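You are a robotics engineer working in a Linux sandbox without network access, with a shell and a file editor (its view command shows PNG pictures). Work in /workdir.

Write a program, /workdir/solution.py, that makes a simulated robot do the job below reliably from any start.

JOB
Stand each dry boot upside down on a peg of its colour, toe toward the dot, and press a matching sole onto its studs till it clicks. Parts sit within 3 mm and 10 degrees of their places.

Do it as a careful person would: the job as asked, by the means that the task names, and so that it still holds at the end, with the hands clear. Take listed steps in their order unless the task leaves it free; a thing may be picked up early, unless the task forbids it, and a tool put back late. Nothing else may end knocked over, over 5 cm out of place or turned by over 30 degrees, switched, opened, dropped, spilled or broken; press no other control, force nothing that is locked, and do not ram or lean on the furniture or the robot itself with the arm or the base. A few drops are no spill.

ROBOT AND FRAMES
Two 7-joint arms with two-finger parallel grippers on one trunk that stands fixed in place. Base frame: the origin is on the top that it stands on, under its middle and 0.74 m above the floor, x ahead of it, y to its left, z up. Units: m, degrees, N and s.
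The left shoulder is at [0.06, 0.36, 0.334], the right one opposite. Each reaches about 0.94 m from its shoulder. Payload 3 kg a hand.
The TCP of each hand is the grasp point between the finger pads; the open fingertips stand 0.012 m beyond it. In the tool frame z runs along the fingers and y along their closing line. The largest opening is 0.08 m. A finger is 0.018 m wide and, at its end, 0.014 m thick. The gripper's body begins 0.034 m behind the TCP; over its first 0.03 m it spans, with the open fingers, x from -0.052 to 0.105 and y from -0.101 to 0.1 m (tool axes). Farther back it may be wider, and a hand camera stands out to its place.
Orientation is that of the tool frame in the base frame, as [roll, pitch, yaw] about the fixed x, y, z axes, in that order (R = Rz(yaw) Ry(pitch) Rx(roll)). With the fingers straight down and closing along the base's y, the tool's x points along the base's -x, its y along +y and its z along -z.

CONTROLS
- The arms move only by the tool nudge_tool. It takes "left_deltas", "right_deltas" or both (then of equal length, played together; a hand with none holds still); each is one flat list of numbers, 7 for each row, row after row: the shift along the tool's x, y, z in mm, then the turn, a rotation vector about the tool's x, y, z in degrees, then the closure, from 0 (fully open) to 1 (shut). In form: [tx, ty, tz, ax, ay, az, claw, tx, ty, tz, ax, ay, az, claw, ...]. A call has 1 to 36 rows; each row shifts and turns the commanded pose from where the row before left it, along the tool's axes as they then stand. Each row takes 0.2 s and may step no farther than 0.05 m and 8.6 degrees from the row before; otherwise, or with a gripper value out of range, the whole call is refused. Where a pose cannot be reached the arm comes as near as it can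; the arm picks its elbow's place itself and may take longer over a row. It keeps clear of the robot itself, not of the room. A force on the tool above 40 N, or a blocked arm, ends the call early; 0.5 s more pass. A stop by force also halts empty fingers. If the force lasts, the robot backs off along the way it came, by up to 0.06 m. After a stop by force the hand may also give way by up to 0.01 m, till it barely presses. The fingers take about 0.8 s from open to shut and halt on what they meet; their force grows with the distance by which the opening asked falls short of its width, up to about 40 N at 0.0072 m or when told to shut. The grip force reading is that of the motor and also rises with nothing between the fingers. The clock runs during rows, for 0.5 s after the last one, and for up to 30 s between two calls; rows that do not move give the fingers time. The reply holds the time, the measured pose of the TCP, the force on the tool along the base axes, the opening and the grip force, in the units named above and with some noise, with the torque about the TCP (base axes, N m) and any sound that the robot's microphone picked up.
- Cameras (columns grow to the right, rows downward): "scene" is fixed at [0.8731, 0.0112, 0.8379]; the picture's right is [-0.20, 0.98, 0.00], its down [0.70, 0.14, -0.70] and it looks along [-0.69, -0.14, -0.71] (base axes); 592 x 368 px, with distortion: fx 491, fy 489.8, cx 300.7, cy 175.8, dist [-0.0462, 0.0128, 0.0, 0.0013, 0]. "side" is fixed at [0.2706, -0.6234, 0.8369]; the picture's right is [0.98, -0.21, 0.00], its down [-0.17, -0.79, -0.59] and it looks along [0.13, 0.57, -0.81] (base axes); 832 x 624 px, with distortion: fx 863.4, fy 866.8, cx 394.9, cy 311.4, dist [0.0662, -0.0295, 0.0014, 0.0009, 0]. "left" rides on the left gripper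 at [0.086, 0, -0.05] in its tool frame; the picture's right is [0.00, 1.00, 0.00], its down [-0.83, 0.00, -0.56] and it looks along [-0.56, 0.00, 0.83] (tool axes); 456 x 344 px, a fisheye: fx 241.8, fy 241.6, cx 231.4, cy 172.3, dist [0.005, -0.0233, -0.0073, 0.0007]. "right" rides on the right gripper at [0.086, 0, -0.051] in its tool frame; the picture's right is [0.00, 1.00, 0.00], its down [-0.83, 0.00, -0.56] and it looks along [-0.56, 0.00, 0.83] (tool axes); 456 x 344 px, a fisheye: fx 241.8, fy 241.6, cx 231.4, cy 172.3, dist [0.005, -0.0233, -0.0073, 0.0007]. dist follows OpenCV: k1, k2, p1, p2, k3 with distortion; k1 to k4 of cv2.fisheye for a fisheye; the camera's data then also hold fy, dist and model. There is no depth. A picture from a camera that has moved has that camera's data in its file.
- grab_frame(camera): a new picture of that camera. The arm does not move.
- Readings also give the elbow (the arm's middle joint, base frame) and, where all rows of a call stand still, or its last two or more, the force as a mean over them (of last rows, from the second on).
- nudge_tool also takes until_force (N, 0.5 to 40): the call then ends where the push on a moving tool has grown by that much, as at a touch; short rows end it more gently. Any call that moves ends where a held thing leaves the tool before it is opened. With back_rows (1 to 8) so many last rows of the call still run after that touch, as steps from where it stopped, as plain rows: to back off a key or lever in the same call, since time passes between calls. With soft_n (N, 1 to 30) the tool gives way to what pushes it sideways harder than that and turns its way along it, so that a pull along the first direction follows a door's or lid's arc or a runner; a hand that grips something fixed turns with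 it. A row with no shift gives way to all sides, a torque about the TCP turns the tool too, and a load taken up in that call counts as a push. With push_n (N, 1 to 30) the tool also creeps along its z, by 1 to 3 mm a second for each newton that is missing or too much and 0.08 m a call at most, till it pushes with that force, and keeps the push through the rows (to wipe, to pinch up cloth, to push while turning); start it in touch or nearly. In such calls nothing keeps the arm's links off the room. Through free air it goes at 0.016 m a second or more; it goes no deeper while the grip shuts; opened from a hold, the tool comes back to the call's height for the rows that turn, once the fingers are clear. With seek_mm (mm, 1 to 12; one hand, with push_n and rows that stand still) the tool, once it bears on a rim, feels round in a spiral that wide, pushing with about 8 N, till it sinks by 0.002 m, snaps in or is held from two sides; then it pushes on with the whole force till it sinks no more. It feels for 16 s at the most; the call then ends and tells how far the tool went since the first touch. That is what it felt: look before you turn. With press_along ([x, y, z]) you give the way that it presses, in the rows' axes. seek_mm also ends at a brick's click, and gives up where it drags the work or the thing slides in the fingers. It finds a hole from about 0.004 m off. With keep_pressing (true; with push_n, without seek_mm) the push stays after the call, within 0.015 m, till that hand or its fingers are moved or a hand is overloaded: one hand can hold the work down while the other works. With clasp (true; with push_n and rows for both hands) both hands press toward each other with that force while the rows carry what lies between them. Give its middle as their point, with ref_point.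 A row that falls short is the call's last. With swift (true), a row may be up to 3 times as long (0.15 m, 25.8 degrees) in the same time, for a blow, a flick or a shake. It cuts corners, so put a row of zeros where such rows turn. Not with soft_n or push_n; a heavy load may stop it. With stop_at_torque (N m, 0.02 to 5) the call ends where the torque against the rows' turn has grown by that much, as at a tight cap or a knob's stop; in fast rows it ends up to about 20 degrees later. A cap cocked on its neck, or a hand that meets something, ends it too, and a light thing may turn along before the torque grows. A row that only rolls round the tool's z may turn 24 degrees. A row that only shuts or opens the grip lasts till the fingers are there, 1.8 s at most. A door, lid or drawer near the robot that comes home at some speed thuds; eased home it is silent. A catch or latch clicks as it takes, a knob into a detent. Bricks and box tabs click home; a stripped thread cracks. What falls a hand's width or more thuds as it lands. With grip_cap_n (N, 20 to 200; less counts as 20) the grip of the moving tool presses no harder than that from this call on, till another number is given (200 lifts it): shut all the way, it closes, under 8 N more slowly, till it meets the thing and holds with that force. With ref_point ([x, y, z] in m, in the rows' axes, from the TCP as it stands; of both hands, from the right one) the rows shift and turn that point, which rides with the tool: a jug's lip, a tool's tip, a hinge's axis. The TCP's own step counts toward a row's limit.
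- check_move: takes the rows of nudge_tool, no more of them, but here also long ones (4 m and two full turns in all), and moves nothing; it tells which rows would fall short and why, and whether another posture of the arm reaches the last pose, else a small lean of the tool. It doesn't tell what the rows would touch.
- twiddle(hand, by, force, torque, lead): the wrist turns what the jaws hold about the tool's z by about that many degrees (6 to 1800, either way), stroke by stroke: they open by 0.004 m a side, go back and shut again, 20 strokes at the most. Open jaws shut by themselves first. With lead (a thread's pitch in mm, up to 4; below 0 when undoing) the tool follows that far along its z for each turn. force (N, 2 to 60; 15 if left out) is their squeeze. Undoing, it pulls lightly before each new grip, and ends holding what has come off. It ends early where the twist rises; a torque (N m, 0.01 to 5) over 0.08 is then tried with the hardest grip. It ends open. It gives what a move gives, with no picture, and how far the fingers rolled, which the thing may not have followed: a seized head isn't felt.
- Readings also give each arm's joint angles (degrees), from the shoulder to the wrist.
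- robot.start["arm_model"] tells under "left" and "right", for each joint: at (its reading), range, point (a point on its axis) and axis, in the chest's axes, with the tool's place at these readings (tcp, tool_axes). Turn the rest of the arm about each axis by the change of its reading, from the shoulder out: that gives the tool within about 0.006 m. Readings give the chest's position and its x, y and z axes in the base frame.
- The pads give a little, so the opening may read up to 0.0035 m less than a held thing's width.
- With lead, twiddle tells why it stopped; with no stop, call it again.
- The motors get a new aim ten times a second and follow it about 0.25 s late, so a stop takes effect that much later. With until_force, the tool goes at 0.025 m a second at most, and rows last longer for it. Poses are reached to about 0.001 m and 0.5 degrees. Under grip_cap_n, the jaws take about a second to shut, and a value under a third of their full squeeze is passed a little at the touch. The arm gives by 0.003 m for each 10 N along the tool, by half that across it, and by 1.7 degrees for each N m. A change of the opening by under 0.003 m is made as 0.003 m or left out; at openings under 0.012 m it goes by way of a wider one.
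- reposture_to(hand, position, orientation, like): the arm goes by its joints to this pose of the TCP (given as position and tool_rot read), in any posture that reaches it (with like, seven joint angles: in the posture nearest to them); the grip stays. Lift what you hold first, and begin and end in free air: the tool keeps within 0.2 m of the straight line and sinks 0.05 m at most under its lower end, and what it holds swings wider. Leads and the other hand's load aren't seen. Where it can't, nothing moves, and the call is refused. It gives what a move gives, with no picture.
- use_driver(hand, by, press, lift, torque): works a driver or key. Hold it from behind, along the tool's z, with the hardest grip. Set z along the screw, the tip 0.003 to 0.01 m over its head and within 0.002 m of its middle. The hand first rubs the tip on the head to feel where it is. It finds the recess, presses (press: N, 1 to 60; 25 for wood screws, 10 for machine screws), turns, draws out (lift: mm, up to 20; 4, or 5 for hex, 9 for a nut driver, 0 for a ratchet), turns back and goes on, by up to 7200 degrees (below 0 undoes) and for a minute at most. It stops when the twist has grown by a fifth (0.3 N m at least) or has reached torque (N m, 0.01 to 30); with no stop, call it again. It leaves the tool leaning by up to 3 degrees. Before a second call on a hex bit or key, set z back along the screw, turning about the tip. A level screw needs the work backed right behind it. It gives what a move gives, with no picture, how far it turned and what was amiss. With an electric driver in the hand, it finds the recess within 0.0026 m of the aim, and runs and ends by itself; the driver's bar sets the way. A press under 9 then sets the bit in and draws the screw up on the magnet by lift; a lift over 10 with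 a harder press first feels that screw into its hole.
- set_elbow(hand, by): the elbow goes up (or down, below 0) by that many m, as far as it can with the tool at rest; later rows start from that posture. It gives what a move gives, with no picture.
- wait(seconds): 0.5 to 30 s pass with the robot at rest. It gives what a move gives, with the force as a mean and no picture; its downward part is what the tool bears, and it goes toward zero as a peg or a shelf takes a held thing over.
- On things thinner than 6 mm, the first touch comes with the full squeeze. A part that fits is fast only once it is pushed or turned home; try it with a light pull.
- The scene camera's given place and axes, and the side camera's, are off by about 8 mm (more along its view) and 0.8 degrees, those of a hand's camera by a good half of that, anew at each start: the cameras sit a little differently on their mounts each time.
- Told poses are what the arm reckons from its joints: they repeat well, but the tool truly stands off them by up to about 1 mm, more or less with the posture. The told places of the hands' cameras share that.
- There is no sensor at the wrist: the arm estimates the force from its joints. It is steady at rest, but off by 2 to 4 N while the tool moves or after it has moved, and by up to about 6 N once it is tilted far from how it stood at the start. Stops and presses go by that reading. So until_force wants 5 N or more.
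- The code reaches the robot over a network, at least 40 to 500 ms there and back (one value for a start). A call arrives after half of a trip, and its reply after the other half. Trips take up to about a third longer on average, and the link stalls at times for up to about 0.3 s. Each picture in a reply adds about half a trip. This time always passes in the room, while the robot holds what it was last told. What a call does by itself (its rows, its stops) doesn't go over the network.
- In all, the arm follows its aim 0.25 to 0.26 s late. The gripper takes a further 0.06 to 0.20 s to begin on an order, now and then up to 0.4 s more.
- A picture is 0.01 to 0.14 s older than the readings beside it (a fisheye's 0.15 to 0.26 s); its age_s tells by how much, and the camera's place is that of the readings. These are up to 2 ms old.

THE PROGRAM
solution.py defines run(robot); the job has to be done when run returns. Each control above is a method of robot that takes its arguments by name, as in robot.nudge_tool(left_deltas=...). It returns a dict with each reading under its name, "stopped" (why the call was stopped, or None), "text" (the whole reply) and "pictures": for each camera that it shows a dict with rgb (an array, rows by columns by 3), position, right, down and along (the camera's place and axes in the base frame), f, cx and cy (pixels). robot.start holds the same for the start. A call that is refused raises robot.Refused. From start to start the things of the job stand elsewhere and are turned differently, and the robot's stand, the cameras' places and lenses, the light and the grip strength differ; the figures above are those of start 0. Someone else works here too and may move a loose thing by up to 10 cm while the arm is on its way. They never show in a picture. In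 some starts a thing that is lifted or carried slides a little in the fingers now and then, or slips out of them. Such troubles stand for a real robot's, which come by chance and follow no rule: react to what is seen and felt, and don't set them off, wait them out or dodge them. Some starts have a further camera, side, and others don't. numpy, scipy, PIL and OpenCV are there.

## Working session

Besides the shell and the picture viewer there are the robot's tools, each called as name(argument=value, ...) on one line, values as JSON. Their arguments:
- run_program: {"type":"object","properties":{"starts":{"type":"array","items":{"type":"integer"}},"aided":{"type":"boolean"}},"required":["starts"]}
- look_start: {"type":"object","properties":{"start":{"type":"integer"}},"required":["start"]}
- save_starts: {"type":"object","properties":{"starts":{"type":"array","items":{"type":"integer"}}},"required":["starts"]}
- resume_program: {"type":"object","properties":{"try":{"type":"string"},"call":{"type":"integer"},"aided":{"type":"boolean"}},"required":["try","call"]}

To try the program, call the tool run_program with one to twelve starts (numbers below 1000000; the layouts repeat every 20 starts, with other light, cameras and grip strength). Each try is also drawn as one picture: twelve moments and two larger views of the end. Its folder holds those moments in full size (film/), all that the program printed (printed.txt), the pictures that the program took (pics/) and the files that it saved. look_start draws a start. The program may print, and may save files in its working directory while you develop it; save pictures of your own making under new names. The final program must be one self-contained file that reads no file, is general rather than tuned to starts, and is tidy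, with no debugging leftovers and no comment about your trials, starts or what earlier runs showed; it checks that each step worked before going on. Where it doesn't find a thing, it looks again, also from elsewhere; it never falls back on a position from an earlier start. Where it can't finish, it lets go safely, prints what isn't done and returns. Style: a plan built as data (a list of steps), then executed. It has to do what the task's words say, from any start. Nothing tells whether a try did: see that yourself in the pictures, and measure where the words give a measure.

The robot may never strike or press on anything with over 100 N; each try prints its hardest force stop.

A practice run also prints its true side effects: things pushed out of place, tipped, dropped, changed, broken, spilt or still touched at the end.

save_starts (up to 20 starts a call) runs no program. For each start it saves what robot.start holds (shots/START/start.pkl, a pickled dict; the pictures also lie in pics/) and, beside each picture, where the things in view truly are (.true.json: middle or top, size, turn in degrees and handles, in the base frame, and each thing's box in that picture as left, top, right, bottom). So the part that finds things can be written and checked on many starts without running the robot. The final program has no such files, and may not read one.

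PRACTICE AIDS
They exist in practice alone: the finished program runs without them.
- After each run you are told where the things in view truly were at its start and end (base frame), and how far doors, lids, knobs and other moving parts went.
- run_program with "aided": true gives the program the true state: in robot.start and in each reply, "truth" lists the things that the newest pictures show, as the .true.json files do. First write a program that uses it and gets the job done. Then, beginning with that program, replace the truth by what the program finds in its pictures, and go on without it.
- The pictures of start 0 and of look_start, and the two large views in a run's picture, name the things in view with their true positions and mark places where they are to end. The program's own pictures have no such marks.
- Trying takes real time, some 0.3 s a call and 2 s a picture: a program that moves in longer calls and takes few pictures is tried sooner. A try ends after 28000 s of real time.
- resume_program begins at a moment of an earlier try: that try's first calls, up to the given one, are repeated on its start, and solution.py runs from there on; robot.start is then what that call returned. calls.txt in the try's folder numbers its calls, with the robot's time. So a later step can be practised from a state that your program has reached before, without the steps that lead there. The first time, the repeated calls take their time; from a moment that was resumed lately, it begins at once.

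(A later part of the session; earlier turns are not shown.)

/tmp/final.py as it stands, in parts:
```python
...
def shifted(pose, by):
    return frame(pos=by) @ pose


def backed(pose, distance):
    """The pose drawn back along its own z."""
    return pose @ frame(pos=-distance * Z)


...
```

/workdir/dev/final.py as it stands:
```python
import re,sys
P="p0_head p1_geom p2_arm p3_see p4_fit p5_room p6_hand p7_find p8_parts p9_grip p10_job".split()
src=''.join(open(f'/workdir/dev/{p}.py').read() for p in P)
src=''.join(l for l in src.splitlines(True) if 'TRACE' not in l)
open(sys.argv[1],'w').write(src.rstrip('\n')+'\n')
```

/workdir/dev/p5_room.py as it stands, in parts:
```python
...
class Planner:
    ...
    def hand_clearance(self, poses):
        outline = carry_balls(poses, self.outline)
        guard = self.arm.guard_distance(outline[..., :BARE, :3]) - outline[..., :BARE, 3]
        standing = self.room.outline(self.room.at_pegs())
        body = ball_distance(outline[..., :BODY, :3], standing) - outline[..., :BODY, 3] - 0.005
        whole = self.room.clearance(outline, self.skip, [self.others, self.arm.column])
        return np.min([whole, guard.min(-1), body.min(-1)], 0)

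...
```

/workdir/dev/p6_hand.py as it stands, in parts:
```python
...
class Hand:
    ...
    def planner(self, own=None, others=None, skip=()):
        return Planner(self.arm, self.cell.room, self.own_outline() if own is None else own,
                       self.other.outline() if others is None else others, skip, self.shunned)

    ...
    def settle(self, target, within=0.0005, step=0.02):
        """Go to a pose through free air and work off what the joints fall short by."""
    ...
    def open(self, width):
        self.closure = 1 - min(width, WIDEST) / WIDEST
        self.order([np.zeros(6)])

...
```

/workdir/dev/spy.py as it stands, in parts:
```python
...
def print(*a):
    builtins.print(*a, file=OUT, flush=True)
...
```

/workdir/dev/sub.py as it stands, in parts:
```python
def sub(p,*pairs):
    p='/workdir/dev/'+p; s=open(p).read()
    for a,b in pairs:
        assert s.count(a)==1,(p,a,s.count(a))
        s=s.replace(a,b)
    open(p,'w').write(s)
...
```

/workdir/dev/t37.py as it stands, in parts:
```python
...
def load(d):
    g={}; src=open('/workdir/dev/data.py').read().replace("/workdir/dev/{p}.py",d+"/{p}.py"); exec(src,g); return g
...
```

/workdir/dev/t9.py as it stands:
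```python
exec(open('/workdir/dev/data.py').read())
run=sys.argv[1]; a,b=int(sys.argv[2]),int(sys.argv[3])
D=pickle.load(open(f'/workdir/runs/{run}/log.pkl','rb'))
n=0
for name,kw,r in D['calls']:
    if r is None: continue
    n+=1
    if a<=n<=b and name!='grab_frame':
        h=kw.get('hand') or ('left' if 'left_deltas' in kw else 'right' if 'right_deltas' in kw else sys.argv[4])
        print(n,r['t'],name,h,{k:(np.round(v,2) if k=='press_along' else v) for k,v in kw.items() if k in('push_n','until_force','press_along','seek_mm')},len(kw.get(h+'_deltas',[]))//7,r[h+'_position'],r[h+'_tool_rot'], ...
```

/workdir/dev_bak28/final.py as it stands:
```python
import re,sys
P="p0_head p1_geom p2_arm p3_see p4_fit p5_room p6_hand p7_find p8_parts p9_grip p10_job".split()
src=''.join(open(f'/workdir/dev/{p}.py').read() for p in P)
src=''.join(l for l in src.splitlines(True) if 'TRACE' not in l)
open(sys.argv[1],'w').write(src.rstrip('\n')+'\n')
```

resume_program(try="045_start5067", call=404)

```text
start 5067: the program ran to its end; ended at 677 s after 0 calls; force stops 1, the hardest at 40 N; side effects: none; picture: runs/046_start5067/film.png
truly, at the start (base frame, m): dry blue boot middle [0.222, -0.304, 0.02], turned 17.0 degrees; dry blue boot middle [0.316, 0.038, 0.02], turned -120.0 degrees; dry pink boot middle [0.318, -0.236, 0.018], turned 66.0 degrees; dry pink boot middle [0.228, 0.103, 0.018], turned 106.0 degrees; large black sole middle [0.311, -0.167, 0.015], turned 81.0 degrees; large black sole middle [0.123, -0.152, 0.006], turned -126.0 degrees; small brown sole middle [0.313, -0.069, 0.015], turned -123.0 degrees; small brown sole middle [0.203, -0.421, 0.006], turned -110.0 degrees; small work board middle [0.275, -0.1, 0.005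], turned 90.0 degrees; peg block middle [0.227, -0.1, 0.04], turned 90.0 degrees
truly, at the end (base frame, m): dry blue boot middle [0.223, -0.167, 0.072], turned 89.0 degrees; dry blue boot middle [0.223, -0.122, 0.072], turned 89.0 degrees; dry pink boot middle [0.221, -0.078, 0.068], turned 90.0 degrees; dry pink boot middle [0.221, -0.034, 0.068], turned 90.0 degrees; large black sole middle [0.311, -0.167, 0.015], turned 81.0 degrees; large black sole middle [0.123, -0.152, 0.006], turned -126.0 degrees; small brown sole middle [0.223, -0.079, 0.086], turned 90.0 degrees; small brown sole middle [0.203, -0.421, 0.006], turned -110.0 degrees; clay doughnut middle [0.11, -0.68, 0.009], turned -90.0 degrees; peg block middle [0.227, -0.1, 0.04], turned 90.0 degrees; small work board middle [0.275, -0.1, 0.005], turned 90.0 degrees; charm tin middle [0.1, -0.77, 0.01], turned 80.0 degrees
t: 677.2
left_position: [0.4408, 0.5199, 0.36]
left_tool_rot: [-180.0, 0.2, -160.3]
left_contact_force: [0.0, -0.2, -2.0]
left_moment: [0.12, 0.01, 0.13]
left_opening: 0.0267
left_grasp_force: 0.1
left_joint angles: [-23.6, -24.9, 0.7, 140.1, 0.4, 64.6, -3.4]
left_elbow: [0.0071, 0.336, 0.6548]
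right_position: [0.2352, -0.4336, 0.0442]
right_tool_rot: [180.0, -45.1, 159.7]
right_contact_force: [-3.9, 2.4, -2.3]
right_moment: [-0.16, -0.31, 0.14]
right_opening: 0.0295
right_grasp_force: 0.0
right_joint angles: [-18.0, 12.5, -3.5, 161.0, -0.4, 51.6, -1.1]
right_elbow: [0.2, -0.4108, 0.6251]
right joints allow a turn about the tool's z of: [120.0, -210.0]
chest position: [0.0002, 0.0002, 0.334]
chest axes: [[1.0, 0.0, 0.0], [0.0, 1.0, 0.0], [0.0, 0.0, 1.0]]
stops so far: 1, the hardest at 40 N
```

View /tmp/a.png

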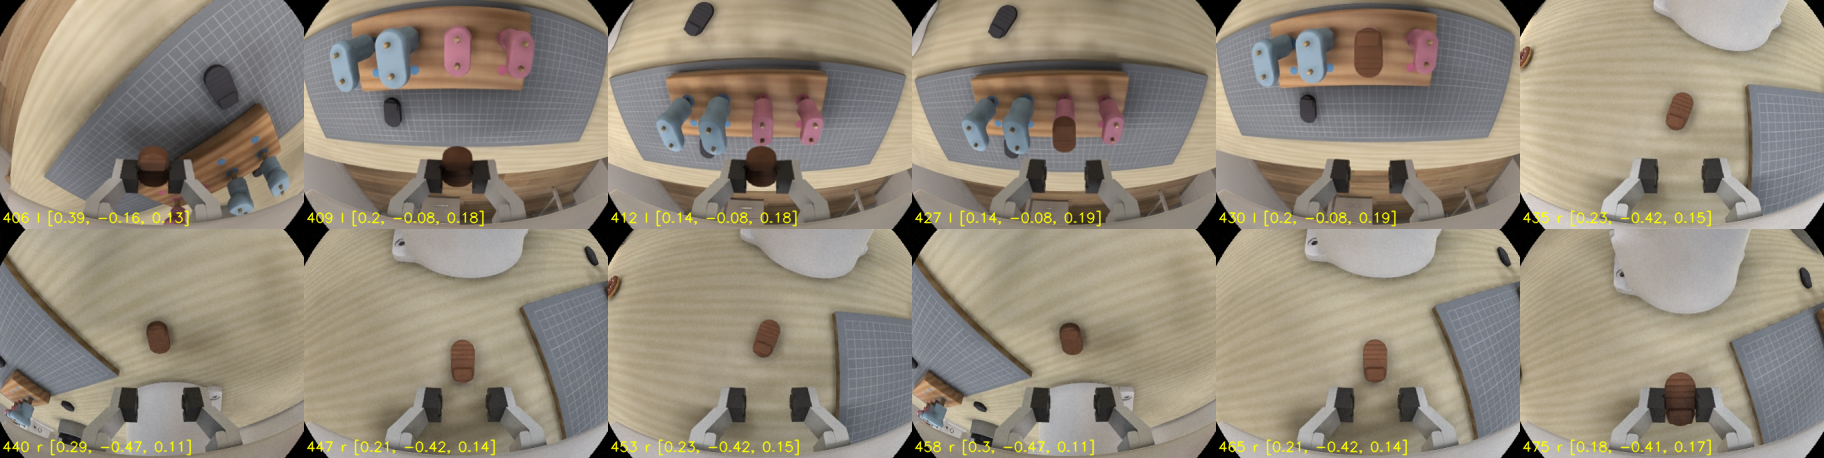

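```bash
cd /workdir && cp dev/final_045.py solution.py && cmp solution.py runs/045_start5067/solution.py && ls runs | tail -5
```

```text
045_start5175
045_start5196
045_start5219
045_start5222
046_start5067
```

```bash
cd /workdir && cat > dev/probe.py <<'E'
def run(robot):
    s = robot.start
    print(s.get("stopped"))
    for h in ("left", "right"):
        print(h, s[h + "_position"], s[h + "_tool_rot"], s[h + "_contact_force"], s[h + "_moment"], s[h + "_opening"], s[h + "_joint angles"])
    print({k: v for k, v in s.items() if k in ("heard",)})
E
cp dev/probe.py solution.py; grep -h "passed its limit\|blocked" runs/04[34]*/trace.txt | cut -c1-220 | head -20
```

```text
   @ 1240.7 call 678 nudge_tool stopped in row 3 (right hand): the force on the tool passed its limit at 40 N (the readings are from after the stop); the commanded pose is now the measured one None
   @ 1164.5 call 701 nudge_tool stopped in row 3 (right hand): the force on the tool passed its limit at 54 N (the readings are from after the stop); the commanded pose is now the measured one None
   @ 1329.8 call 789 nudge_tool stopped in row 3 (right hand): the force on the tool passed its limit at 49 N (the readings are from after the stop); the commanded pose is now the measured one None
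```

resume_program(try="045_start5067", call=404)

```text
start 5067: the program ran to its end; ended at 677 s after 0 calls; force stops 0; side effects: none; picture: runs/047_start5067/film.png
truly, at the start (base frame, m): dry blue boot middle [0.222, -0.304, 0.02], turned 17.0 degrees; dry blue boot middle [0.316, 0.038, 0.02], turned -120.0 degrees; dry pink boot middle [0.318, -0.236, 0.018], turned 66.0 degrees; dry pink boot middle [0.228, 0.103, 0.018], turned 106.0 degrees; large black sole middle [0.311, -0.167, 0.015], turned 81.0 degrees; large black sole middle [0.123, -0.152, 0.006], turned -126.0 degrees; small brown sole middle [0.313, -0.069, 0.015], turned -123.0 degrees; small brown sole middle [0.203, -0.421, 0.006], turned -110.0 degrees; small work board middle [0.275, -0.1, 0.005], turned 90.0 degrees; peg block middle [0.227, -0.1, 0.04], turned 90.0 degrees
truly, at the end (base frame, m): dry blue boot middle [0.223, -0.167, 0.072], turned 89.0 degrees; dry blue boot middle [0.223, -0.122, 0.072], turned 89.0 degrees; dry pink boot middle [0.221, -0.078, 0.068], turned 90.0 degrees; dry pink boot middle [0.221, -0.034, 0.068], turned 90.0 degrees; large black sole middle [0.311, -0.167, 0.015], turned 81.0 degrees; large black sole middle [0.123, -0.152, 0.006], turned -126.0 degrees; small brown sole middle [0.223, -0.079, 0.086], turned 90.0 degrees; small brown sole middle [0.203, -0.421, 0.006], turned -110.0 degrees; clay doughnut middle [0.11, -0.68, 0.009], turned -90.0 degrees; peg block middle [0.227, -0.1, 0.04], turned 90.0 degrees; small work board middle [0.275, -0.1, 0.005], turned 90.0 degrees; charm tin middle [0.1, -0.77, 0.01], turned 80.0 degrees
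None
left [0.4408, 0.5199, 0.36] [-180.0, 0.2, -160.3] [0.0, -0.2, -2.0] [0.12, 0.01, 0.13] 0.0267 [-23.6, -24.9, 0.7, 140.1, 0.4, 64.6, -3.4]
right [0.2352, -0.4336, 0.0442] [180.0, -45.1, 159.7] [-3.9, 2.4, -2.3] [-0.16, -0.31, 0.14] 0.0295 [-18.0, 12.5, -3.5, 161.0, -0.4, 51.6, -1.1]
{}
```

resume_program(try="045_start5067", call=403)

```text
start 5067: the program ran to its end; ended at 675 s after 0 calls; force stops 1, the hardest at 40 N; side effects: none; picture: runs/048_start5067/film.png
truly, at the start (base frame, m): dry blue boot middle [0.222, -0.304, 0.02], turned 17.0 degrees; dry blue boot middle [0.316, 0.038, 0.02], turned -120.0 degrees; dry pink boot middle [0.318, -0.236, 0.018], turned 66.0 degrees; dry pink boot middle [0.228, 0.103, 0.018], turned 106.0 degrees; large black sole middle [0.311, -0.167, 0.015], turned 81.0 degrees; large black sole middle [0.123, -0.152, 0.006], turned -126.0 degrees; small brown sole middle [0.313, -0.069, 0.015], turned -123.0 degrees; small brown sole middle [0.203, -0.421, 0.006], turned -110.0 degrees; small work board middle [0.275, -0.1, 0.005], turned 90.0 degrees; peg block middle [0.227, -0.1, 0.04], turned 90.0 degrees
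truly, at the end (base frame, m): dry blue boot middle [0.223, -0.167, 0.072], turned 89.0 degrees; dry blue boot middle [0.223, -0.122, 0.072], turned 89.0 degrees; dry pink boot middle [0.221, -0.078, 0.068], turned 90.0 degrees; dry pink boot middle [0.221, -0.034, 0.068], turned 90.0 degrees; large black sole middle [0.311, -0.167, 0.015], turned 81.0 degrees; large black sole middle [0.123, -0.152, 0.006], turned -126.0 degrees; small brown sole middle [0.223, -0.079, 0.086], turned 90.0 degrees; small brown sole middle [0.203, -0.421, 0.006], turned -110.0 degrees; clay doughnut middle [0.11, -0.68, 0.009], turned -90.0 degrees; peg block middle [0.227, -0.1, 0.04], turned 90.0 degrees; small work board middle [0.275, -0.1, 0.005], turned 90.0 degrees; charm tin middle [0.1, -0.77, 0.01], turned 80.0 degrees
stopped in row 4 (right hand): the force on the tool passed its limit at 40 N (the readings are from after the stop); the commanded pose is now the measured one
left [0.4408, 0.5199, 0.36] [-180.0, 0.2, -160.3] [0.0, -0.2, -2.0] [0.12, 0.0, 0.13] 0.0267 [-23.6, -24.9, 0.7, 140.1, 0.4, 64.6, -3.4]
right [0.2089, -0.4234, 0.0155] [180.0, -45.1, 159.7] [-0.5, 2.1, -2.6] [-0.04, 0.13, 0.33] 0.0295 [-18.2, 17.7, -3.1, 163.9, 0.0, 43.5, -1.3]
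{}
```

resume_program(try="045_start5153", call=513)

```text
start 5153: the program ran to its end; ended at 783 s after 0 calls; force stops 1, the hardest at 40 N; side effects: none; picture: runs/049_start5153/film.png
truly, at the start (base frame, m): dry blue boot middle [0.222, -0.104, 0.02], turned 17.0 degrees; dry blue boot middle [0.316, 0.238, 0.02], turned -120.0 degrees; dry pink boot middle [0.318, -0.036, 0.018], turned 66.0 degrees; dry pink boot middle [0.228, 0.303, 0.018], turned 106.0 degrees; large black sole middle [0.221, 0.227, 0.015], turned 109.0 degrees; large black sole middle [0.107, -0.195, 0.006], turned 167.0 degrees; small brown sole middle [0.36, 0.034, 0.015], turned -104.0 degrees; small brown sole middle [0.421, -0.126, 0.006], turned 166.0 degrees; small work board middle [0.275, 0.1, 0.005], turned 90.0 degrees; peg block middle [0.227, 0.1, 0.04], turned 90.0 degrees
truly, at the end (base frame, m): dry blue boot middle [0.222, 0.078, 0.072], turned 89.0 degrees; dry blue boot middle [0.223, 0.034, 0.072], turned 90.0 degrees; dry pink boot middle [0.221, 0.122, 0.068], turned 89.0 degrees; dry pink boot middle [0.221, 0.166, 0.068], turned 91.0 degrees; large black sole middle [0.225, 0.034, 0.095], turned 90.0 degrees; large black sole middle [0.107, -0.195, 0.006], turned 167.0 degrees; small brown sole middle [0.223, 0.122, 0.086], turned 90.0 degrees; small brown sole middle [0.223, 0.167, 0.086], turned 90.0 degrees; clay doughnut middle [0.11, -0.48, 0.009], turned -90.0 degrees; peg block middle [0.226, 0.1, 0.04], turned 90.0 degrees; small work board middle [0.275, 0.1, 0.005], turned 90.0 degrees; charm tin middle [0.1, -0.57, 0.01], turned 80.0 degrees
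None
left [0.1116, -0.1822, 0.0528] [-179.9, 15.0, 76.2] [-2.3, -1.4, -0.3] [-0.01, -0.21, 0.08] 0.0337 [48.3, 33.2, 27.7, 131.6, -49.6, 8.5, 15.1]
right [0.4398, -0.5199, 0.3595] [179.9, 0.1, 159.8] [-0.5, 0.4, 0.2] [-0.08, 0.13, -0.08] 0.0267 [-23.7, -25.0, 0.8, 140.2, 0.4, 64.8, -3.0]
{}
```

```bash
cd /workdir && cp dev/final_045.py solution.py
```

```text
(no output)
```

```bash
cd /workdir && cat > solution.py <<'E'
import numpy as np
def run(robot):
    c = 1 - 0.030 / 0.08
    def go(rows, **k):
        r = robot.nudge_tool(right_deltas=[float(v) for z in rows for v in (0, 0, z, 0, 0, 0, c)], **k)
        return r
    def show(tag, r):
        print(tag, r["right_position"], r["right_contact_force"], (r["stopped"] or "")[:90])
    r = go([-2, 0, 0, 0]); show("back", r)
    for i in range(16):
        r = go([0.35, 0, 0, 0]); show("step", r)
        if r["stopped"] or r["right_contact_force"][2] > 7: break
    r = go([-6, -6, 0, 0]); show("back", r)
    def to(z, r):
        return (r["right_position"][2] - z) * 1000 / 0.706
    for z in (0.0150, 0.0144, 0.0138):
        for step in (0.5, 1.0, 6.0):
            d = to(z, r)
            if step < 3:
                r = go([(d - 3) / 2] * 2 + [0, 0], until_force=12); d = to(z, r)
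            n = int(np.ceil(d / step))
            r = go([d / n] * n + [0], until_force=12 if step > 3 else 8); show(f"z {z} step {step}", r)
            r = go([-6, -6, 0, 0])
E
```

```text
(no output)
```

resume_program(try="045_start5067", call=403)

```text
start 5067: the program ran to its end; ended at 741 s after 42 calls; force stops 2, the hardest at 40 N; side effects: none; picture: runs/050_start5067/film.png
truly, at the start (base frame, m): dry blue boot middle [0.222, -0.304, 0.02], turned 17.0 degrees; dry blue boot middle [0.316, 0.038, 0.02], turned -120.0 degrees; dry pink boot middle [0.318, -0.236, 0.018], turned 66.0 degrees; dry pink boot middle [0.228, 0.103, 0.018], turned 106.0 degrees; large black sole middle [0.311, -0.167, 0.015], turned 81.0 degrees; large black sole middle [0.123, -0.152, 0.006], turned -126.0 degrees; small brown sole middle [0.313, -0.069, 0.015], turned -123.0 degrees; small brown sole middle [0.203, -0.421, 0.006], turned -110.0 degrees; small work board middle [0.275, -0.1, 0.005], turned 90.0 degrees; peg block middle [0.227, -0.1, 0.04], turned 90.0 degrees
truly, at the end (base frame, m): dry blue boot middle [0.223, -0.167, 0.072], turned 89.0 degrees; dry blue boot middle [0.223, -0.122, 0.072], turned 89.0 degrees; dry pink boot middle [0.221, -0.078, 0.068], turned 90.0 degrees; dry pink boot middle [0.221, -0.034, 0.068], turned 90.0 degrees; large black sole middle [0.311, -0.167, 0.015], turned 81.0 degrees; large black sole middle [0.123, -0.152, 0.006], turned -126.0 degrees; small brown sole middle [0.223, -0.079, 0.086], turned 90.0 degrees; small brown sole middle [0.203, -0.421, 0.006], turned -110.0 degrees; clay doughnut middle [0.11, -0.68, 0.009], turned -90.0 degrees; peg block middle [0.227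, -0.1, 0.04], turned 90.0 degrees; small work board middle [0.275, -0.1, 0.005], turned 90.0 degrees; charm tin middle [0.1, -0.77, 0.01], turned 80.0 degrees
back [0.2102, -0.424, 0.0171] [-1.8, 3.6, -3.2] 
step [0.2102, -0.424, 0.0171] [-1.8, 3.5, -3.2] 
step [0.2102, -0.424, 0.0171] [-1.9, 3.6, -3.3] 
step [0.2099, -0.4237, 0.0165] [-0.8, 2.9, -2.6] 
step [0.2099, -0.4237, 0.0165] [-0.8, 2.9, -2.6] 
step [0.2091, -0.4233, 0.0164] [-0.5, 2.7, -1.6] 
step [0.209, -0.4235, 0.0156] [-0.9, 2.9, -1.6] 
step [0.209, -0.4235, 0.0156] [-0.8, 2.8, -1.6] 
step [0.209, -0.4235, 0.0156] [-0.8, 2.9, -1.7] 
step [0.2087, -0.4234, 0.0153] [0.4, 2.6, 1.9] 
step [0.2087, -0.4234, 0.0153] [0.4, 2.6, 2.0] 
step [0.2087, -0.4234, 0.0153] [0.5, 2.7, 2.0] 
step [0.2087, -0.4234, 0.0153] [0.8, 2.4, 3.0] 
step [0.2087, -0.4234, 0.0153] [0.7, 2.5, 2.9] 
step [0.2087, -0.4234, 0.0153] [0.7, 2.5, 2.9] 
step [0.2087, -0.4234, 0.0153] [1.9, 1.9, 6.7] 
step [0.2087, -0.4234, 0.0153] [2.0, 1.8, 6.8] 
back [0.2152, -0.4258, 0.022] [-4.7, 1.9, -2.9] 
z 0.015 step 0.5 [0.2091, -0.4233, 0.0154] [0.0, 0.5, 5.1] 
z 0.015 step 1.0 [0.2084, -0.4233, 0.0154] [-3.3, 0.1, 2.2] 
z 0.015 step 6.0 [0.2089, -0.4235, 0.0154] [-0.2, 2.6, 1.9] 
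z 0.0144 step 0.5 [0.2085, -0.4233, 0.0152] [0.4, -0.2, 2.0] 
z 0.0144 step 1.0 [0.2091, -0.4234, 0.0154] [0.5, 1.0, 2.1] 
z 0.0144 step 6.0 [0.2085, -0.4234, 0.0156] [0.7, 1.9, -1.0] stopped in row 4 (right hand): the force on the tool passed its limit at 40 N (the reading
z 0.0138 step 0.5 [0.2088, -0.4235, 0.0154] [-0.7, -0.3, 4.0] 
z 0.0138 step 1.0 [0.2083, -0.4236, 0.0156] [-2.4, 1.5, -0.8] stopped in row 5 (right hand): the force on the tool changed by as much as was asked; the 
z 0.0138 step 6.0 [0.2085, -0.4235, 0.0154] [-1.8, 1.8, -1.8] stopped in row 4 (right hand): the force on the tool changed by as much as was asked; the
```

```bash
cd /workdir && cp dev/final_045.py solution.py; cat runs/050*/printed.txt
```

```text
back [0.2102, -0.424, 0.0171] [-1.8, 3.6, -3.2] 
step [0.2102, -0.424, 0.0171] [-1.8, 3.5, -3.2] 
step [0.2102, -0.424, 0.0171] [-1.9, 3.6, -3.3] 
step [0.2099, -0.4237, 0.0165] [-0.8, 2.9, -2.6] 
step [0.2099, -0.4237, 0.0165] [-0.8, 2.9, -2.6] 
step [0.2091, -0.4233, 0.0164] [-0.5, 2.7, -1.6] 
step [0.209, -0.4235, 0.0156] [-0.9, 2.9, -1.6] 
step [0.209, -0.4235, 0.0156] [-0.8, 2.8, -1.6] 
step [0.209, -0.4235, 0.0156] [-0.8, 2.9, -1.7] 
step [0.2087, -0.4234, 0.0153] [0.4, 2.6, 1.9] 
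step [0.2087, -0.4234, 0.0153] [0.4, 2.6, 2.0] 
step [0.2087, -0.4234, 0.0153] [0.5, 2.7, 2.0] 
step [0.2087, -0.4234, 0.0153] [0.8, 2.4, 3.0] 
step [0.2087, -0.4234, 0.0153] [0.7, 2.5, 2.9] 
step [0.2087, -0.4234, 0.0153] [0.7, 2.5, 2.9] 
step [0.2087, -0.4234, 0.0153] [1.9, 1.9, 6.7] 
step [0.2087, -0.4234, 0.0153] [2.0, 1.8, 6.8] 
back [0.2152, -0.4258, 0.022] [-4.7, 1.9, -2.9] 
z 0.015 step 0.5 [0.2091, -0.4233, 0.0154] [0.0, 0.5, 5.1] 
z 0.015 step 1.0 [0.2084, -0.4233, 0.0154] [-3.3, 0.1, 2.2] 
z 0.015 step 6.0 [0.2089, -0.4235, 0.0154] [-0.2, 2.6, 1.9] 
z 0.0144 step 0.5 [0.2085, -0.4233, 0.0152] [0.4, -0.2, 2.0] 
z 0.0144 step 1.0 [0.2091, -0.4234, 0.0154] [0.5, 1.0, 2.1] 
z 0.0144 step 6.0 [0.2085, -0.4234, 0.0156] [0.7, 1.9, -1.0] stopped in row 4 (right hand): the force on the tool passed its limit at 40 N (the reading
z 0.0138 step 0.5 [0.2088, -0.4235, 0.0154] [-0.7, -0.3, 4.0] 
z 0.0138 step 1.0 [0.2083, -0.4236, 0.0156] [-2.4, 1.5, -0.8] stopped in row 5 (right hand): the force on the tool changed by as much as was asked; the 
z 0.0138 step 6.0 [0.2085, -0.4235, 0.0154] [-1.8, 1.8, -1.8] stopped in row 4 (right hand): the force on the tool changed by as much as was asked; the 
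```

```bash
cd /workdir && grep "passed its limit" runs/0{2,3,4}*/trace.txt | sed 's/(the readings.*//' | cut -c1-170 | tail -40; ls runs/0{2,3,4}*/trace.txt | wc -l; grep -n "sunk" dev/p10_job.py; cat dev/sub.py
```

```text
runs/020_start236/trace.txt:   @ 520.4 call 340 nudge_tool stopped in row 6 (right hand): the force on the tool passed its limit at 44 N 
runs/021_start21/trace.txt:   @ 617.2 call 367 nudge_tool stopped in row 8 (left hand): the force on the tool passed its limit at 40 N 
runs/023_start1283/trace.txt:   @ 892.3 call 481 nudge_tool stopped in row 1 (right hand): the force on the tool passed its limit at 45 N 
runs/024_start1521/trace.txt:   @ 625.4 call 367 nudge_tool stopped in row 10 (left hand): the force on the tool passed its limit at 40 N 
runs/025_start2021/trace.txt:   @ 1205.9 call 536 nudge_tool stopped in row 3 (left hand): the force on the tool passed its limit at 41 N 
runs/025_start2021/trace.txt:   @ 1270.9 call 554 nudge_tool stopped in row 5 (left hand): the force on the tool passed its limit at 40 N 
runs/025_start2021/trace.txt:   @ 1335.5 call 572 nudge_tool stopped in row 7 (left hand): the force on the tool passed its limit at 40 N 
runs/025_start2043/trace.txt:   @ 958.0 call 529 nudge_tool stopped in row 4 (right hand): the force on the tool passed its limit at 40 N 
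runs/044_start384/trace.txt:   @ 1240.7 call 678 nudge_tool stopped in row 3 (right hand): the force on the tool passed its limit at 40 N 
runs/044_start403/trace.txt:   @ 1164.5 call 701 nudge_tool stopped in row 3 (right hand): the force on the tool passed its limit at 54 N 
runs/044_start403/trace.txt:   @ 1329.8 call 789 nudge_tool stopped in row 3 (right hand): the force on the tool passed its limit at 49 N 
107
189:    sunk = np.clip(0.0008 - hand.planner(skip=[part]).hand_clearance(tool), 0, 0.0015)
191:    hand.settle(shifted(tool, sunk * Z), 0.0005, 0.006)
def sub(p,*pairs):
    p='/workdir/dev/'+p; s=open(p).read()
    for a,b in pairs:
        assert s.count(a)==1,(p,a,s.count(a))
        s=s.replace(a,b)
    open(p,'w').write(s)
def func(p,name,new):
    """replace a top-level function"""
    import re
    p='/workdir/dev/'+p; s=open(p).read()
    m=re.search(r'^def '+name+r'\(.*?(?=^\S|\Z)',s,re.S|re.M); assert m,name
    open(p,'w').write(s[:m.start()]+new.strip('\n')+'\n\n\n'+s[m.end():])grep: runs/03*/trace.txt: No such file or directory
ls: cannot access 'runs/03*/trace.txt': No such file or directory
```

```bash
cd /workdir && mkdir -p dev_bak45 && cp dev/p*.py dev_bak45/ && python3 - <<'E'
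exec(open('/workdir/dev/sub.py').read())
sub('p10_job.py',
("""    sunk = np.clip(0.0008 - hand.planner(skip=[part]).hand_clearance(tool), 0, 0.0015)
    hand.settle(backed(tool, 0.012), 0.001)
    hand.settle(shifted(tool, sunk * Z), 0.0005, 0.006)
""",
"""    tip_corner = 0.002 * (np.abs(tool[2, :3]).sum() - 1)
    gripping = shifted(tool, np.clip(0.0008 + tip_corner - hand.planner(skip=[part]).hand_clearance(tool), 0, 0.002) * Z)
    hand.settle(backed(gripping, 0.012), 0.001)
    hand.settle(backed(gripping, 0.003), 0.001, 0.006)
    hand.settle(gripping, 0.0005, 0.0006)
"""))
E
sed -n 180,200p dev/p10_job.py; for r in 020_start236:340 021_start21:367 023_start1283:481 024_start1521:367 025_start2021:536 025_start2021:554 025_start2043:529; do n=${r#*:}; python3 dev/t9.py ${r%:*} $((n-1)) $n left | cut -c1-200; echo; done
```

```text
    TRACE("pick", len(views), round(quality, 2), round(plain, 2), round(standing_out(kind, pose, views[-1:]), 2), untwist(inverse(part.pose) @ pose) * [1000, 1000, 1000, 57.3, 57.3, 57.3])
    if quality < 0.4 or not stays or gap(pose, part.pose)[0] > 0.005:
        hand.shunned.append(tool)
        raise Trouble(f"the {kind.name} does not lie as it did")
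    part.pose, tool = pose, pose @ grip.pose
    turned, better = (pose, 0) if kind.is_boot else fit(kind, likes(kind, pose)[3], spread, views)
    TRACE("turned", round(better, 2))
    if better > quality + 0.03:
        part.pose, grip = turned, grip._replace(pose=inverse(turned) @ tool)
    tip_corner = 0.002 * (np.abs(tool[2, :3]).sum() - 1)
    gripping = shifted(tool, np.clip(0.0008 + tip_corner - hand.planner(skip=[part]).hand_clearance(tool), 0, 0.002) * Z)
    hand.settle(backed(gripping, 0.012), 0.001)
    hand.settle(backed(gripping, 0.003), 0.001, 0.006)
    hand.settle(gripping, 0.0005, 0.0006)
    hand.take(part, grip)
    hand.move(shifted(hand.pose, 0.06 * Z), 0.012)
    view = hand.look()
    if kind.is_boot and room.peg_under(part) is not None and track_block(room, [view]).sum() < 0.8:
        lower(hand, tool)
        let_go(hand)
        raise Moved(f"the block came up with the {kind.name}")
339 518.6 nudge_tool right {'push_n': 7, 'press_along': array([-0.13,  0.05,  0.99])} 8 [0.1282, 0.0313, 0.0245] [-177.8, -7.5, 159.9] [1.2, -4.0, 6.4] [0.31, -0.27, 0.02] 0.0 [48.4, 22.3, 24.7, 153.1
340 520.4 nudge_tool right {'until_force': 20, 'push_n': 7, 'press_along': array([-0.13,  0.05,  0.99])} 25 [0.1282, 0.0479, 0.0248] [-177.8, -7.5, 159.9] [0.7, 0.5, -3.5] [0.14, -0.05, -0.03] 0.0036 

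366 615.0 nudge_tool left {'push_n': 7, 'press_along': array([ 0.39, -0.11,  0.91])} 8 [0.2159, -0.3257, 0.0269] [173.3, 23.2, 29.0] [-2.4, 2.0, 6.1] [-0.13, -0.35, 0.26] 0.0 [44.0, 56.6, 33.6, 96.7, 
367 617.2 nudge_tool left {'until_force': 20, 'push_n': 7, 'press_along': array([ 0.39, -0.11,  0.91])} 18 [0.2283, -0.3053, 0.027] [173.4, 23.2, 29.2] [-0.8, 2.8, -0.6] [-0.39, -0.17, 0.14] 0.0 [40.8

480 891.1 nudge_tool right {'until_force': 12} 4 [0.3289, 0.1889, 0.0226] [179.6, 0.1, 179.5] [-0.7, -0.1, 0.3] [0.06, -0.1, 0.01] 0.0296 [65.1, 39.4, -1.1, 111.7, 1.6, 28.4, 63.3] 
481 892.3 nudge_tool right {} 1 [0.3289, 0.1888, 0.0227] [179.7, 0.1, 179.5] [-0.8, -0.6, 1.4] [0.1, -0.06, 0.01] 0.0196 [65.1, 39.4, -1.2, 111.7, 1.6, 28.5, 63.3] stopped in row 1 (right hand): the f

366 622.7 nudge_tool left {'push_n': 7, 'press_along': array([ 0.39, -0.11,  0.91])} 8 [0.2153, -0.3253, 0.0269] [173.3, 23.7, 28.6] [-0.5, 0.3, 7.9] [0.18, 0.24, -0.23] 0.0 [43.4, 56.9, 34.2, 96.9, -
367 625.4 nudge_tool left {'until_force': 20, 'push_n': 7, 'press_along': array([ 0.39, -0.11,  0.91])} 18 [0.2327, -0.2944, 0.0251] [173.3, 23.7, 28.8] [-0.3, 1.0, 0.8] [0.0, 0.18, -0.07] 0.0 [38.8, 

535 1204.6 nudge_tool left {'push_n': 7, 'press_along': array([ 0.25, -0.12,  0.96])} 8 [0.2294, -0.3059, 0.0263] [173.0, 14.3, 19.2] [0.3, -0.3, 6.2] [0.12, -0.03, -0.01] 0.0 [47.0, 52.7, 28.9, 98.1,
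536 1205.9 nudge_tool left {'until_force': 20, 'push_n': 7, 'press_along': array([ 0.25, -0.12,  0.96])} 18 [0.232, -0.3017, 0.0258] [173.2, 14.5, 19.3] [1.0, 0.8, 0.5] [-0.13, 0.01, 0.07] 0.0007 [46.

553 1269.3 nudge_tool left {'push_n': 7, 'press_along': array([ 0.23, -0.16,  0.96])} 8 [0.226, -0.3053, 0.0267] [170.3, 13.0, 9.0] [1.0, 0.1, 6.5] [-0.04, 0.04, 0.19] 0.0 [45.5, 53.2, 30.6, 98.5, -19
554 1270.9 nudge_tool left {'until_force': 20, 'push_n': 7, 'press_along': array([ 0.23, -0.16,  0.96])} 18 [0.2276, -0.2944, 0.0261] [170.8, 12.9, 9.1] [0.8, 0.1, 0.5] [-0.09, -0.03, 0.08] 0.0032 [44

528 956.4 nudge_tool right {'until_force': 12} 2 [0.2189, 0.1181, 0.1007] [179.4, 0.1, 178.6] [-0.5, 0.4, 0.0] [0.06, -0.05, -0.07] 0.0194 [72.7, 16.4, -1.0, 137.2, 0.8, 25.8, 72.4] 
529 958.0 nudge_tool right {'push_n': 7} 8 [0.219, 0.118, 0.0953] [179.3, 0.1, 178.6] [-0.6, 0.6, -1.7] [-0.16, 0.06, -0.07] 0.0197 [72.6, 17.2, -0.9, 137.0, 0.9, 25.0, 72.3] stopped in row 4 (right h
```

```bash
cd /workdir && python3 - <<'E'
exec(open('/workdir/dev/sub.py').read())
sub('p10_job.py',
("""    tip_corner = 0.002 * (np.abs(tool[2, :3]).sum() - 1)
    gripping = shifted(tool, np.clip(0.0008 + tip_corner - hand.planner(skip=[part]).hand_clearance(tool), 0, 0.002) * Z)
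""",
"""    tip_corner = 0.002 * (np.abs(tool[2, :3]).sum() - 1)
    sunk = np.clip(0.0008 + tip_corner - hand.planner(skip=[part]).hand_clearance(tool), 0, 0.002)
    gripping = shifted(tool, sunk * Z)
"""))
import pickle
D=pickle.load(open('/workdir/runs/044_start403/log.pkl','rb'))
c=[x for x in D['calls'] if x[2] is not None]
name,kw,r=c[700]
print(name,{k:(v[:7] if k.endswith('deltas') else v) for k,v in kw.items()})
row=kw['right_deltas'][:7]
for f in (1,2,4):
    open(f'/workdir/dev/probe_drag{f}.py','w').write(f'''
def run(robot):
    row = {[float(v) for v in row]}
    row = [v / {f} for v in row[:6]] + row[6:]
    left = 25 * {f}
    while left:
        n = min(left, 36); left -= n
        r = robot.nudge_tool(right_deltas=row * n, until_force=20, push_n=7, press_along={kw['press_along']})
        print(r["right_position"], r["right_contact_force"], r["stopped"])
        if r["stopped"]: break
''')
E
cp dev/probe_drag2.py solution.py
```

```text
nudge_tool {'right_deltas': [0.6945927106677207, 3.939231012048832, 9.860761315262648e-34, 0.0, 0.0, 0.0, 1.0], 'until_force': 20, 'push_n': 7, 'press_along': [-0.13705874883622324, 0.024167155361971053, 0.9902680687415703]}
```

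resume_program(try="044_start403", call=700)

```text
start 403: the program ran to its end; ended at 1171 s after 1 calls; force stops 0; side effects: none; picture: runs/051_start403/film.png
truly, at the start (base frame, m): dry blue boot middle [0.222, -0.154, 0.02], turned 17.0 degrees; dry blue boot middle [0.316, 0.188, 0.02], turned -120.0 degrees; dry pink boot middle [0.318, -0.086, 0.018], turned 66.0 degrees; dry pink boot middle [0.228, 0.253, 0.018], turned 106.0 degrees; large black sole middle [0.112, -0.011, 0.006], turned 113.0 degrees; large black sole middle [0.109, 0.097, 0.006], turned -45.0 degrees; small brown sole middle [0.278, 0.356, 0.006], turned 80.0 degrees; small brown sole middle [0.331, 0.093, 0.015], turned -152.0 degrees
truly, at the end (base frame, m): dry blue boot middle [0.224, -0.015, 0.072], turned 90.0 degrees; dry blue boot middle [0.224, 0.029, 0.072], turned 90.0 degrees; dry pink boot middle [0.223, 0.073, 0.068], turned 91.0 degrees; dry pink boot middle [0.223, 0.117, 0.068], turned 90.0 degrees; large black sole middle [0.112, -0.011, 0.006], turned 113.0 degrees; large black sole middle [0.225, 0.028, 0.097], turned 90.0 degrees; small brown sole middle [0.252, 0.061, 0.04], turned 93.0 degrees; small brown sole middle [0.224, 0.073, 0.086], turned 91.0 degrees; peg block middle [0.228, 0.051, 0.04], turned 90.0 degrees; small work board middle [0.275, 0.05, 0.005], turned 90.0 degrees
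[0.1166, 0.0564, 0.0135] [-1.6, 0.2, 1.6] stopped in row 9 (right hand): the force on the tool changed by as much as was asked; the commanded pose now lies on the row's line, as far along as the tool got
```

```bash
cd /workdir && cp dev/probe_drag4.py solution.py
```

```text
(no output)
```

resume_program(try="044_start403", call=700)

```text
start 403: the program ran to its end; ended at 1179 s after 2 calls; force stops 0; side effects: none; picture: runs/052_start403/film.png
truly, at the start (base frame, m): dry blue boot middle [0.222, -0.154, 0.02], turned 17.0 degrees; dry blue boot middle [0.316, 0.188, 0.02], turned -120.0 degrees; dry pink boot middle [0.318, -0.086, 0.018], turned 66.0 degrees; dry pink boot middle [0.228, 0.253, 0.018], turned 106.0 degrees; large black sole middle [0.112, -0.011, 0.006], turned 113.0 degrees; large black sole middle [0.109, 0.097, 0.006], turned -45.0 degrees; small brown sole middle [0.278, 0.356, 0.006], turned 80.0 degrees; small brown sole middle [0.331, 0.093, 0.015], turned -152.0 degrees
truly, at the end (base frame, m): dry blue boot middle [0.224, -0.015, 0.072], turned 90.0 degrees; dry blue boot middle [0.224, 0.029, 0.072], turned 90.0 degrees; dry pink boot middle [0.223, 0.073, 0.068], turned 91.0 degrees; dry pink boot middle [0.223, 0.117, 0.068], turned 90.0 degrees; large black sole middle [0.112, -0.011, 0.006], turned 113.0 degrees; large black sole middle [0.225, 0.028, 0.097], turned 90.0 degrees; small brown sole middle [0.252, 0.061, 0.04], turned 93.0 degrees; small brown sole middle [0.224, 0.073, 0.086], turned 91.0 degrees; peg block middle [0.228, 0.051, 0.04], turned 90.0 degrees; small work board middle [0.275, 0.05, 0.005], turned 90.0 degrees
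[0.1153, 0.0788, 0.0134] [-0.4, -4.7, 6.0] None
[0.1156, 0.0854, 0.0133] [-1.4, 2.3, 0.6] stopped in row 8 (right hand): the force on the tool changed by as much as was asked; the commanded pose now lies on the row's line, as far along as the tool got
```

```bash
cd /workdir && cp dev/probe_drag1.py solution.py
```

```text
(no output)
```

resume_program(try="044_start403", call=700)

```text
start 403: the program ran to its end; ended at 1171 s after 1 calls; force stops 0; side effects: none; picture: runs/053_start403/film.png
truly, at the start (base frame, m): dry blue boot middle [0.222, -0.154, 0.02], turned 17.0 degrees; dry blue boot middle [0.316, 0.188, 0.02], turned -120.0 degrees; dry pink boot middle [0.318, -0.086, 0.018], turned 66.0 degrees; dry pink boot middle [0.228, 0.253, 0.018], turned 106.0 degrees; large black sole middle [0.112, -0.011, 0.006], turned 113.0 degrees; large black sole middle [0.109, 0.097, 0.006], turned -45.0 degrees; small brown sole middle [0.278, 0.356, 0.006], turned 80.0 degrees; small brown sole middle [0.331, 0.093, 0.015], turned -152.0 degrees
truly, at the end (base frame, m): dry blue boot middle [0.224, -0.015, 0.072], turned 90.0 degrees; dry blue boot middle [0.224, 0.029, 0.072], turned 90.0 degrees; dry pink boot middle [0.223, 0.073, 0.068], turned 91.0 degrees; dry pink boot middle [0.223, 0.117, 0.068], turned 90.0 degrees; large black sole middle [0.112, -0.011, 0.006], turned 113.0 degrees; large black sole middle [0.225, 0.028, 0.097], turned 90.0 degrees; small brown sole middle [0.252, 0.061, 0.04], turned 93.0 degrees; small brown sole middle [0.224, 0.073, 0.086], turned 91.0 degrees; peg block middle [0.228, 0.051, 0.04], turned 90.0 degrees; small work board middle [0.275, 0.05, 0.005], turned 90.0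 degrees
[0.1161, 0.0628, 0.0137] [-1.7, 3.8, -0.5] stopped in row 7 (right hand): the force on the tool changed by as much as was asked; the commanded pose now lies on the row's line, as far along as the tool got
```

```bash
cd /workdir && cp dev/final_045.py solution.py
```

```text
(no output)
```

```bash
cd /workdir && python3 dev/final.py /workdir/solution.py && python3 -m py_compile solution.py && awk 'length>120' solution.py | wc -l && diff dev/final_045.py solution.py; cp solution.py dev/final_054.py
```

```text
0
1722,1724c1722,1727
<     sunk = np.clip(0.0008 - hand.planner(skip=[part]).hand_clearance(tool), 0, 0.0015)
<     hand.settle(backed(tool, 0.012), 0.001)
<     hand.settle(shifted(tool, sunk * Z), 0.0005, 0.006)
---
>     tip_corner = 0.002 * (np.abs(tool[2, :3]).sum() - 1)
>     sunk = np.clip(0.0008 + tip_corner - hand.planner(skip=[part]).hand_clearance(tool), 0, 0.002)
>     gripping = shifted(tool, sunk * Z)
>     hand.settle(backed(gripping, 0.012), 0.001)
>     hand.settle(backed(gripping, 0.003), 0.001, 0.006)
>     hand.settle(gripping, 0.0005, 0.0006)
```

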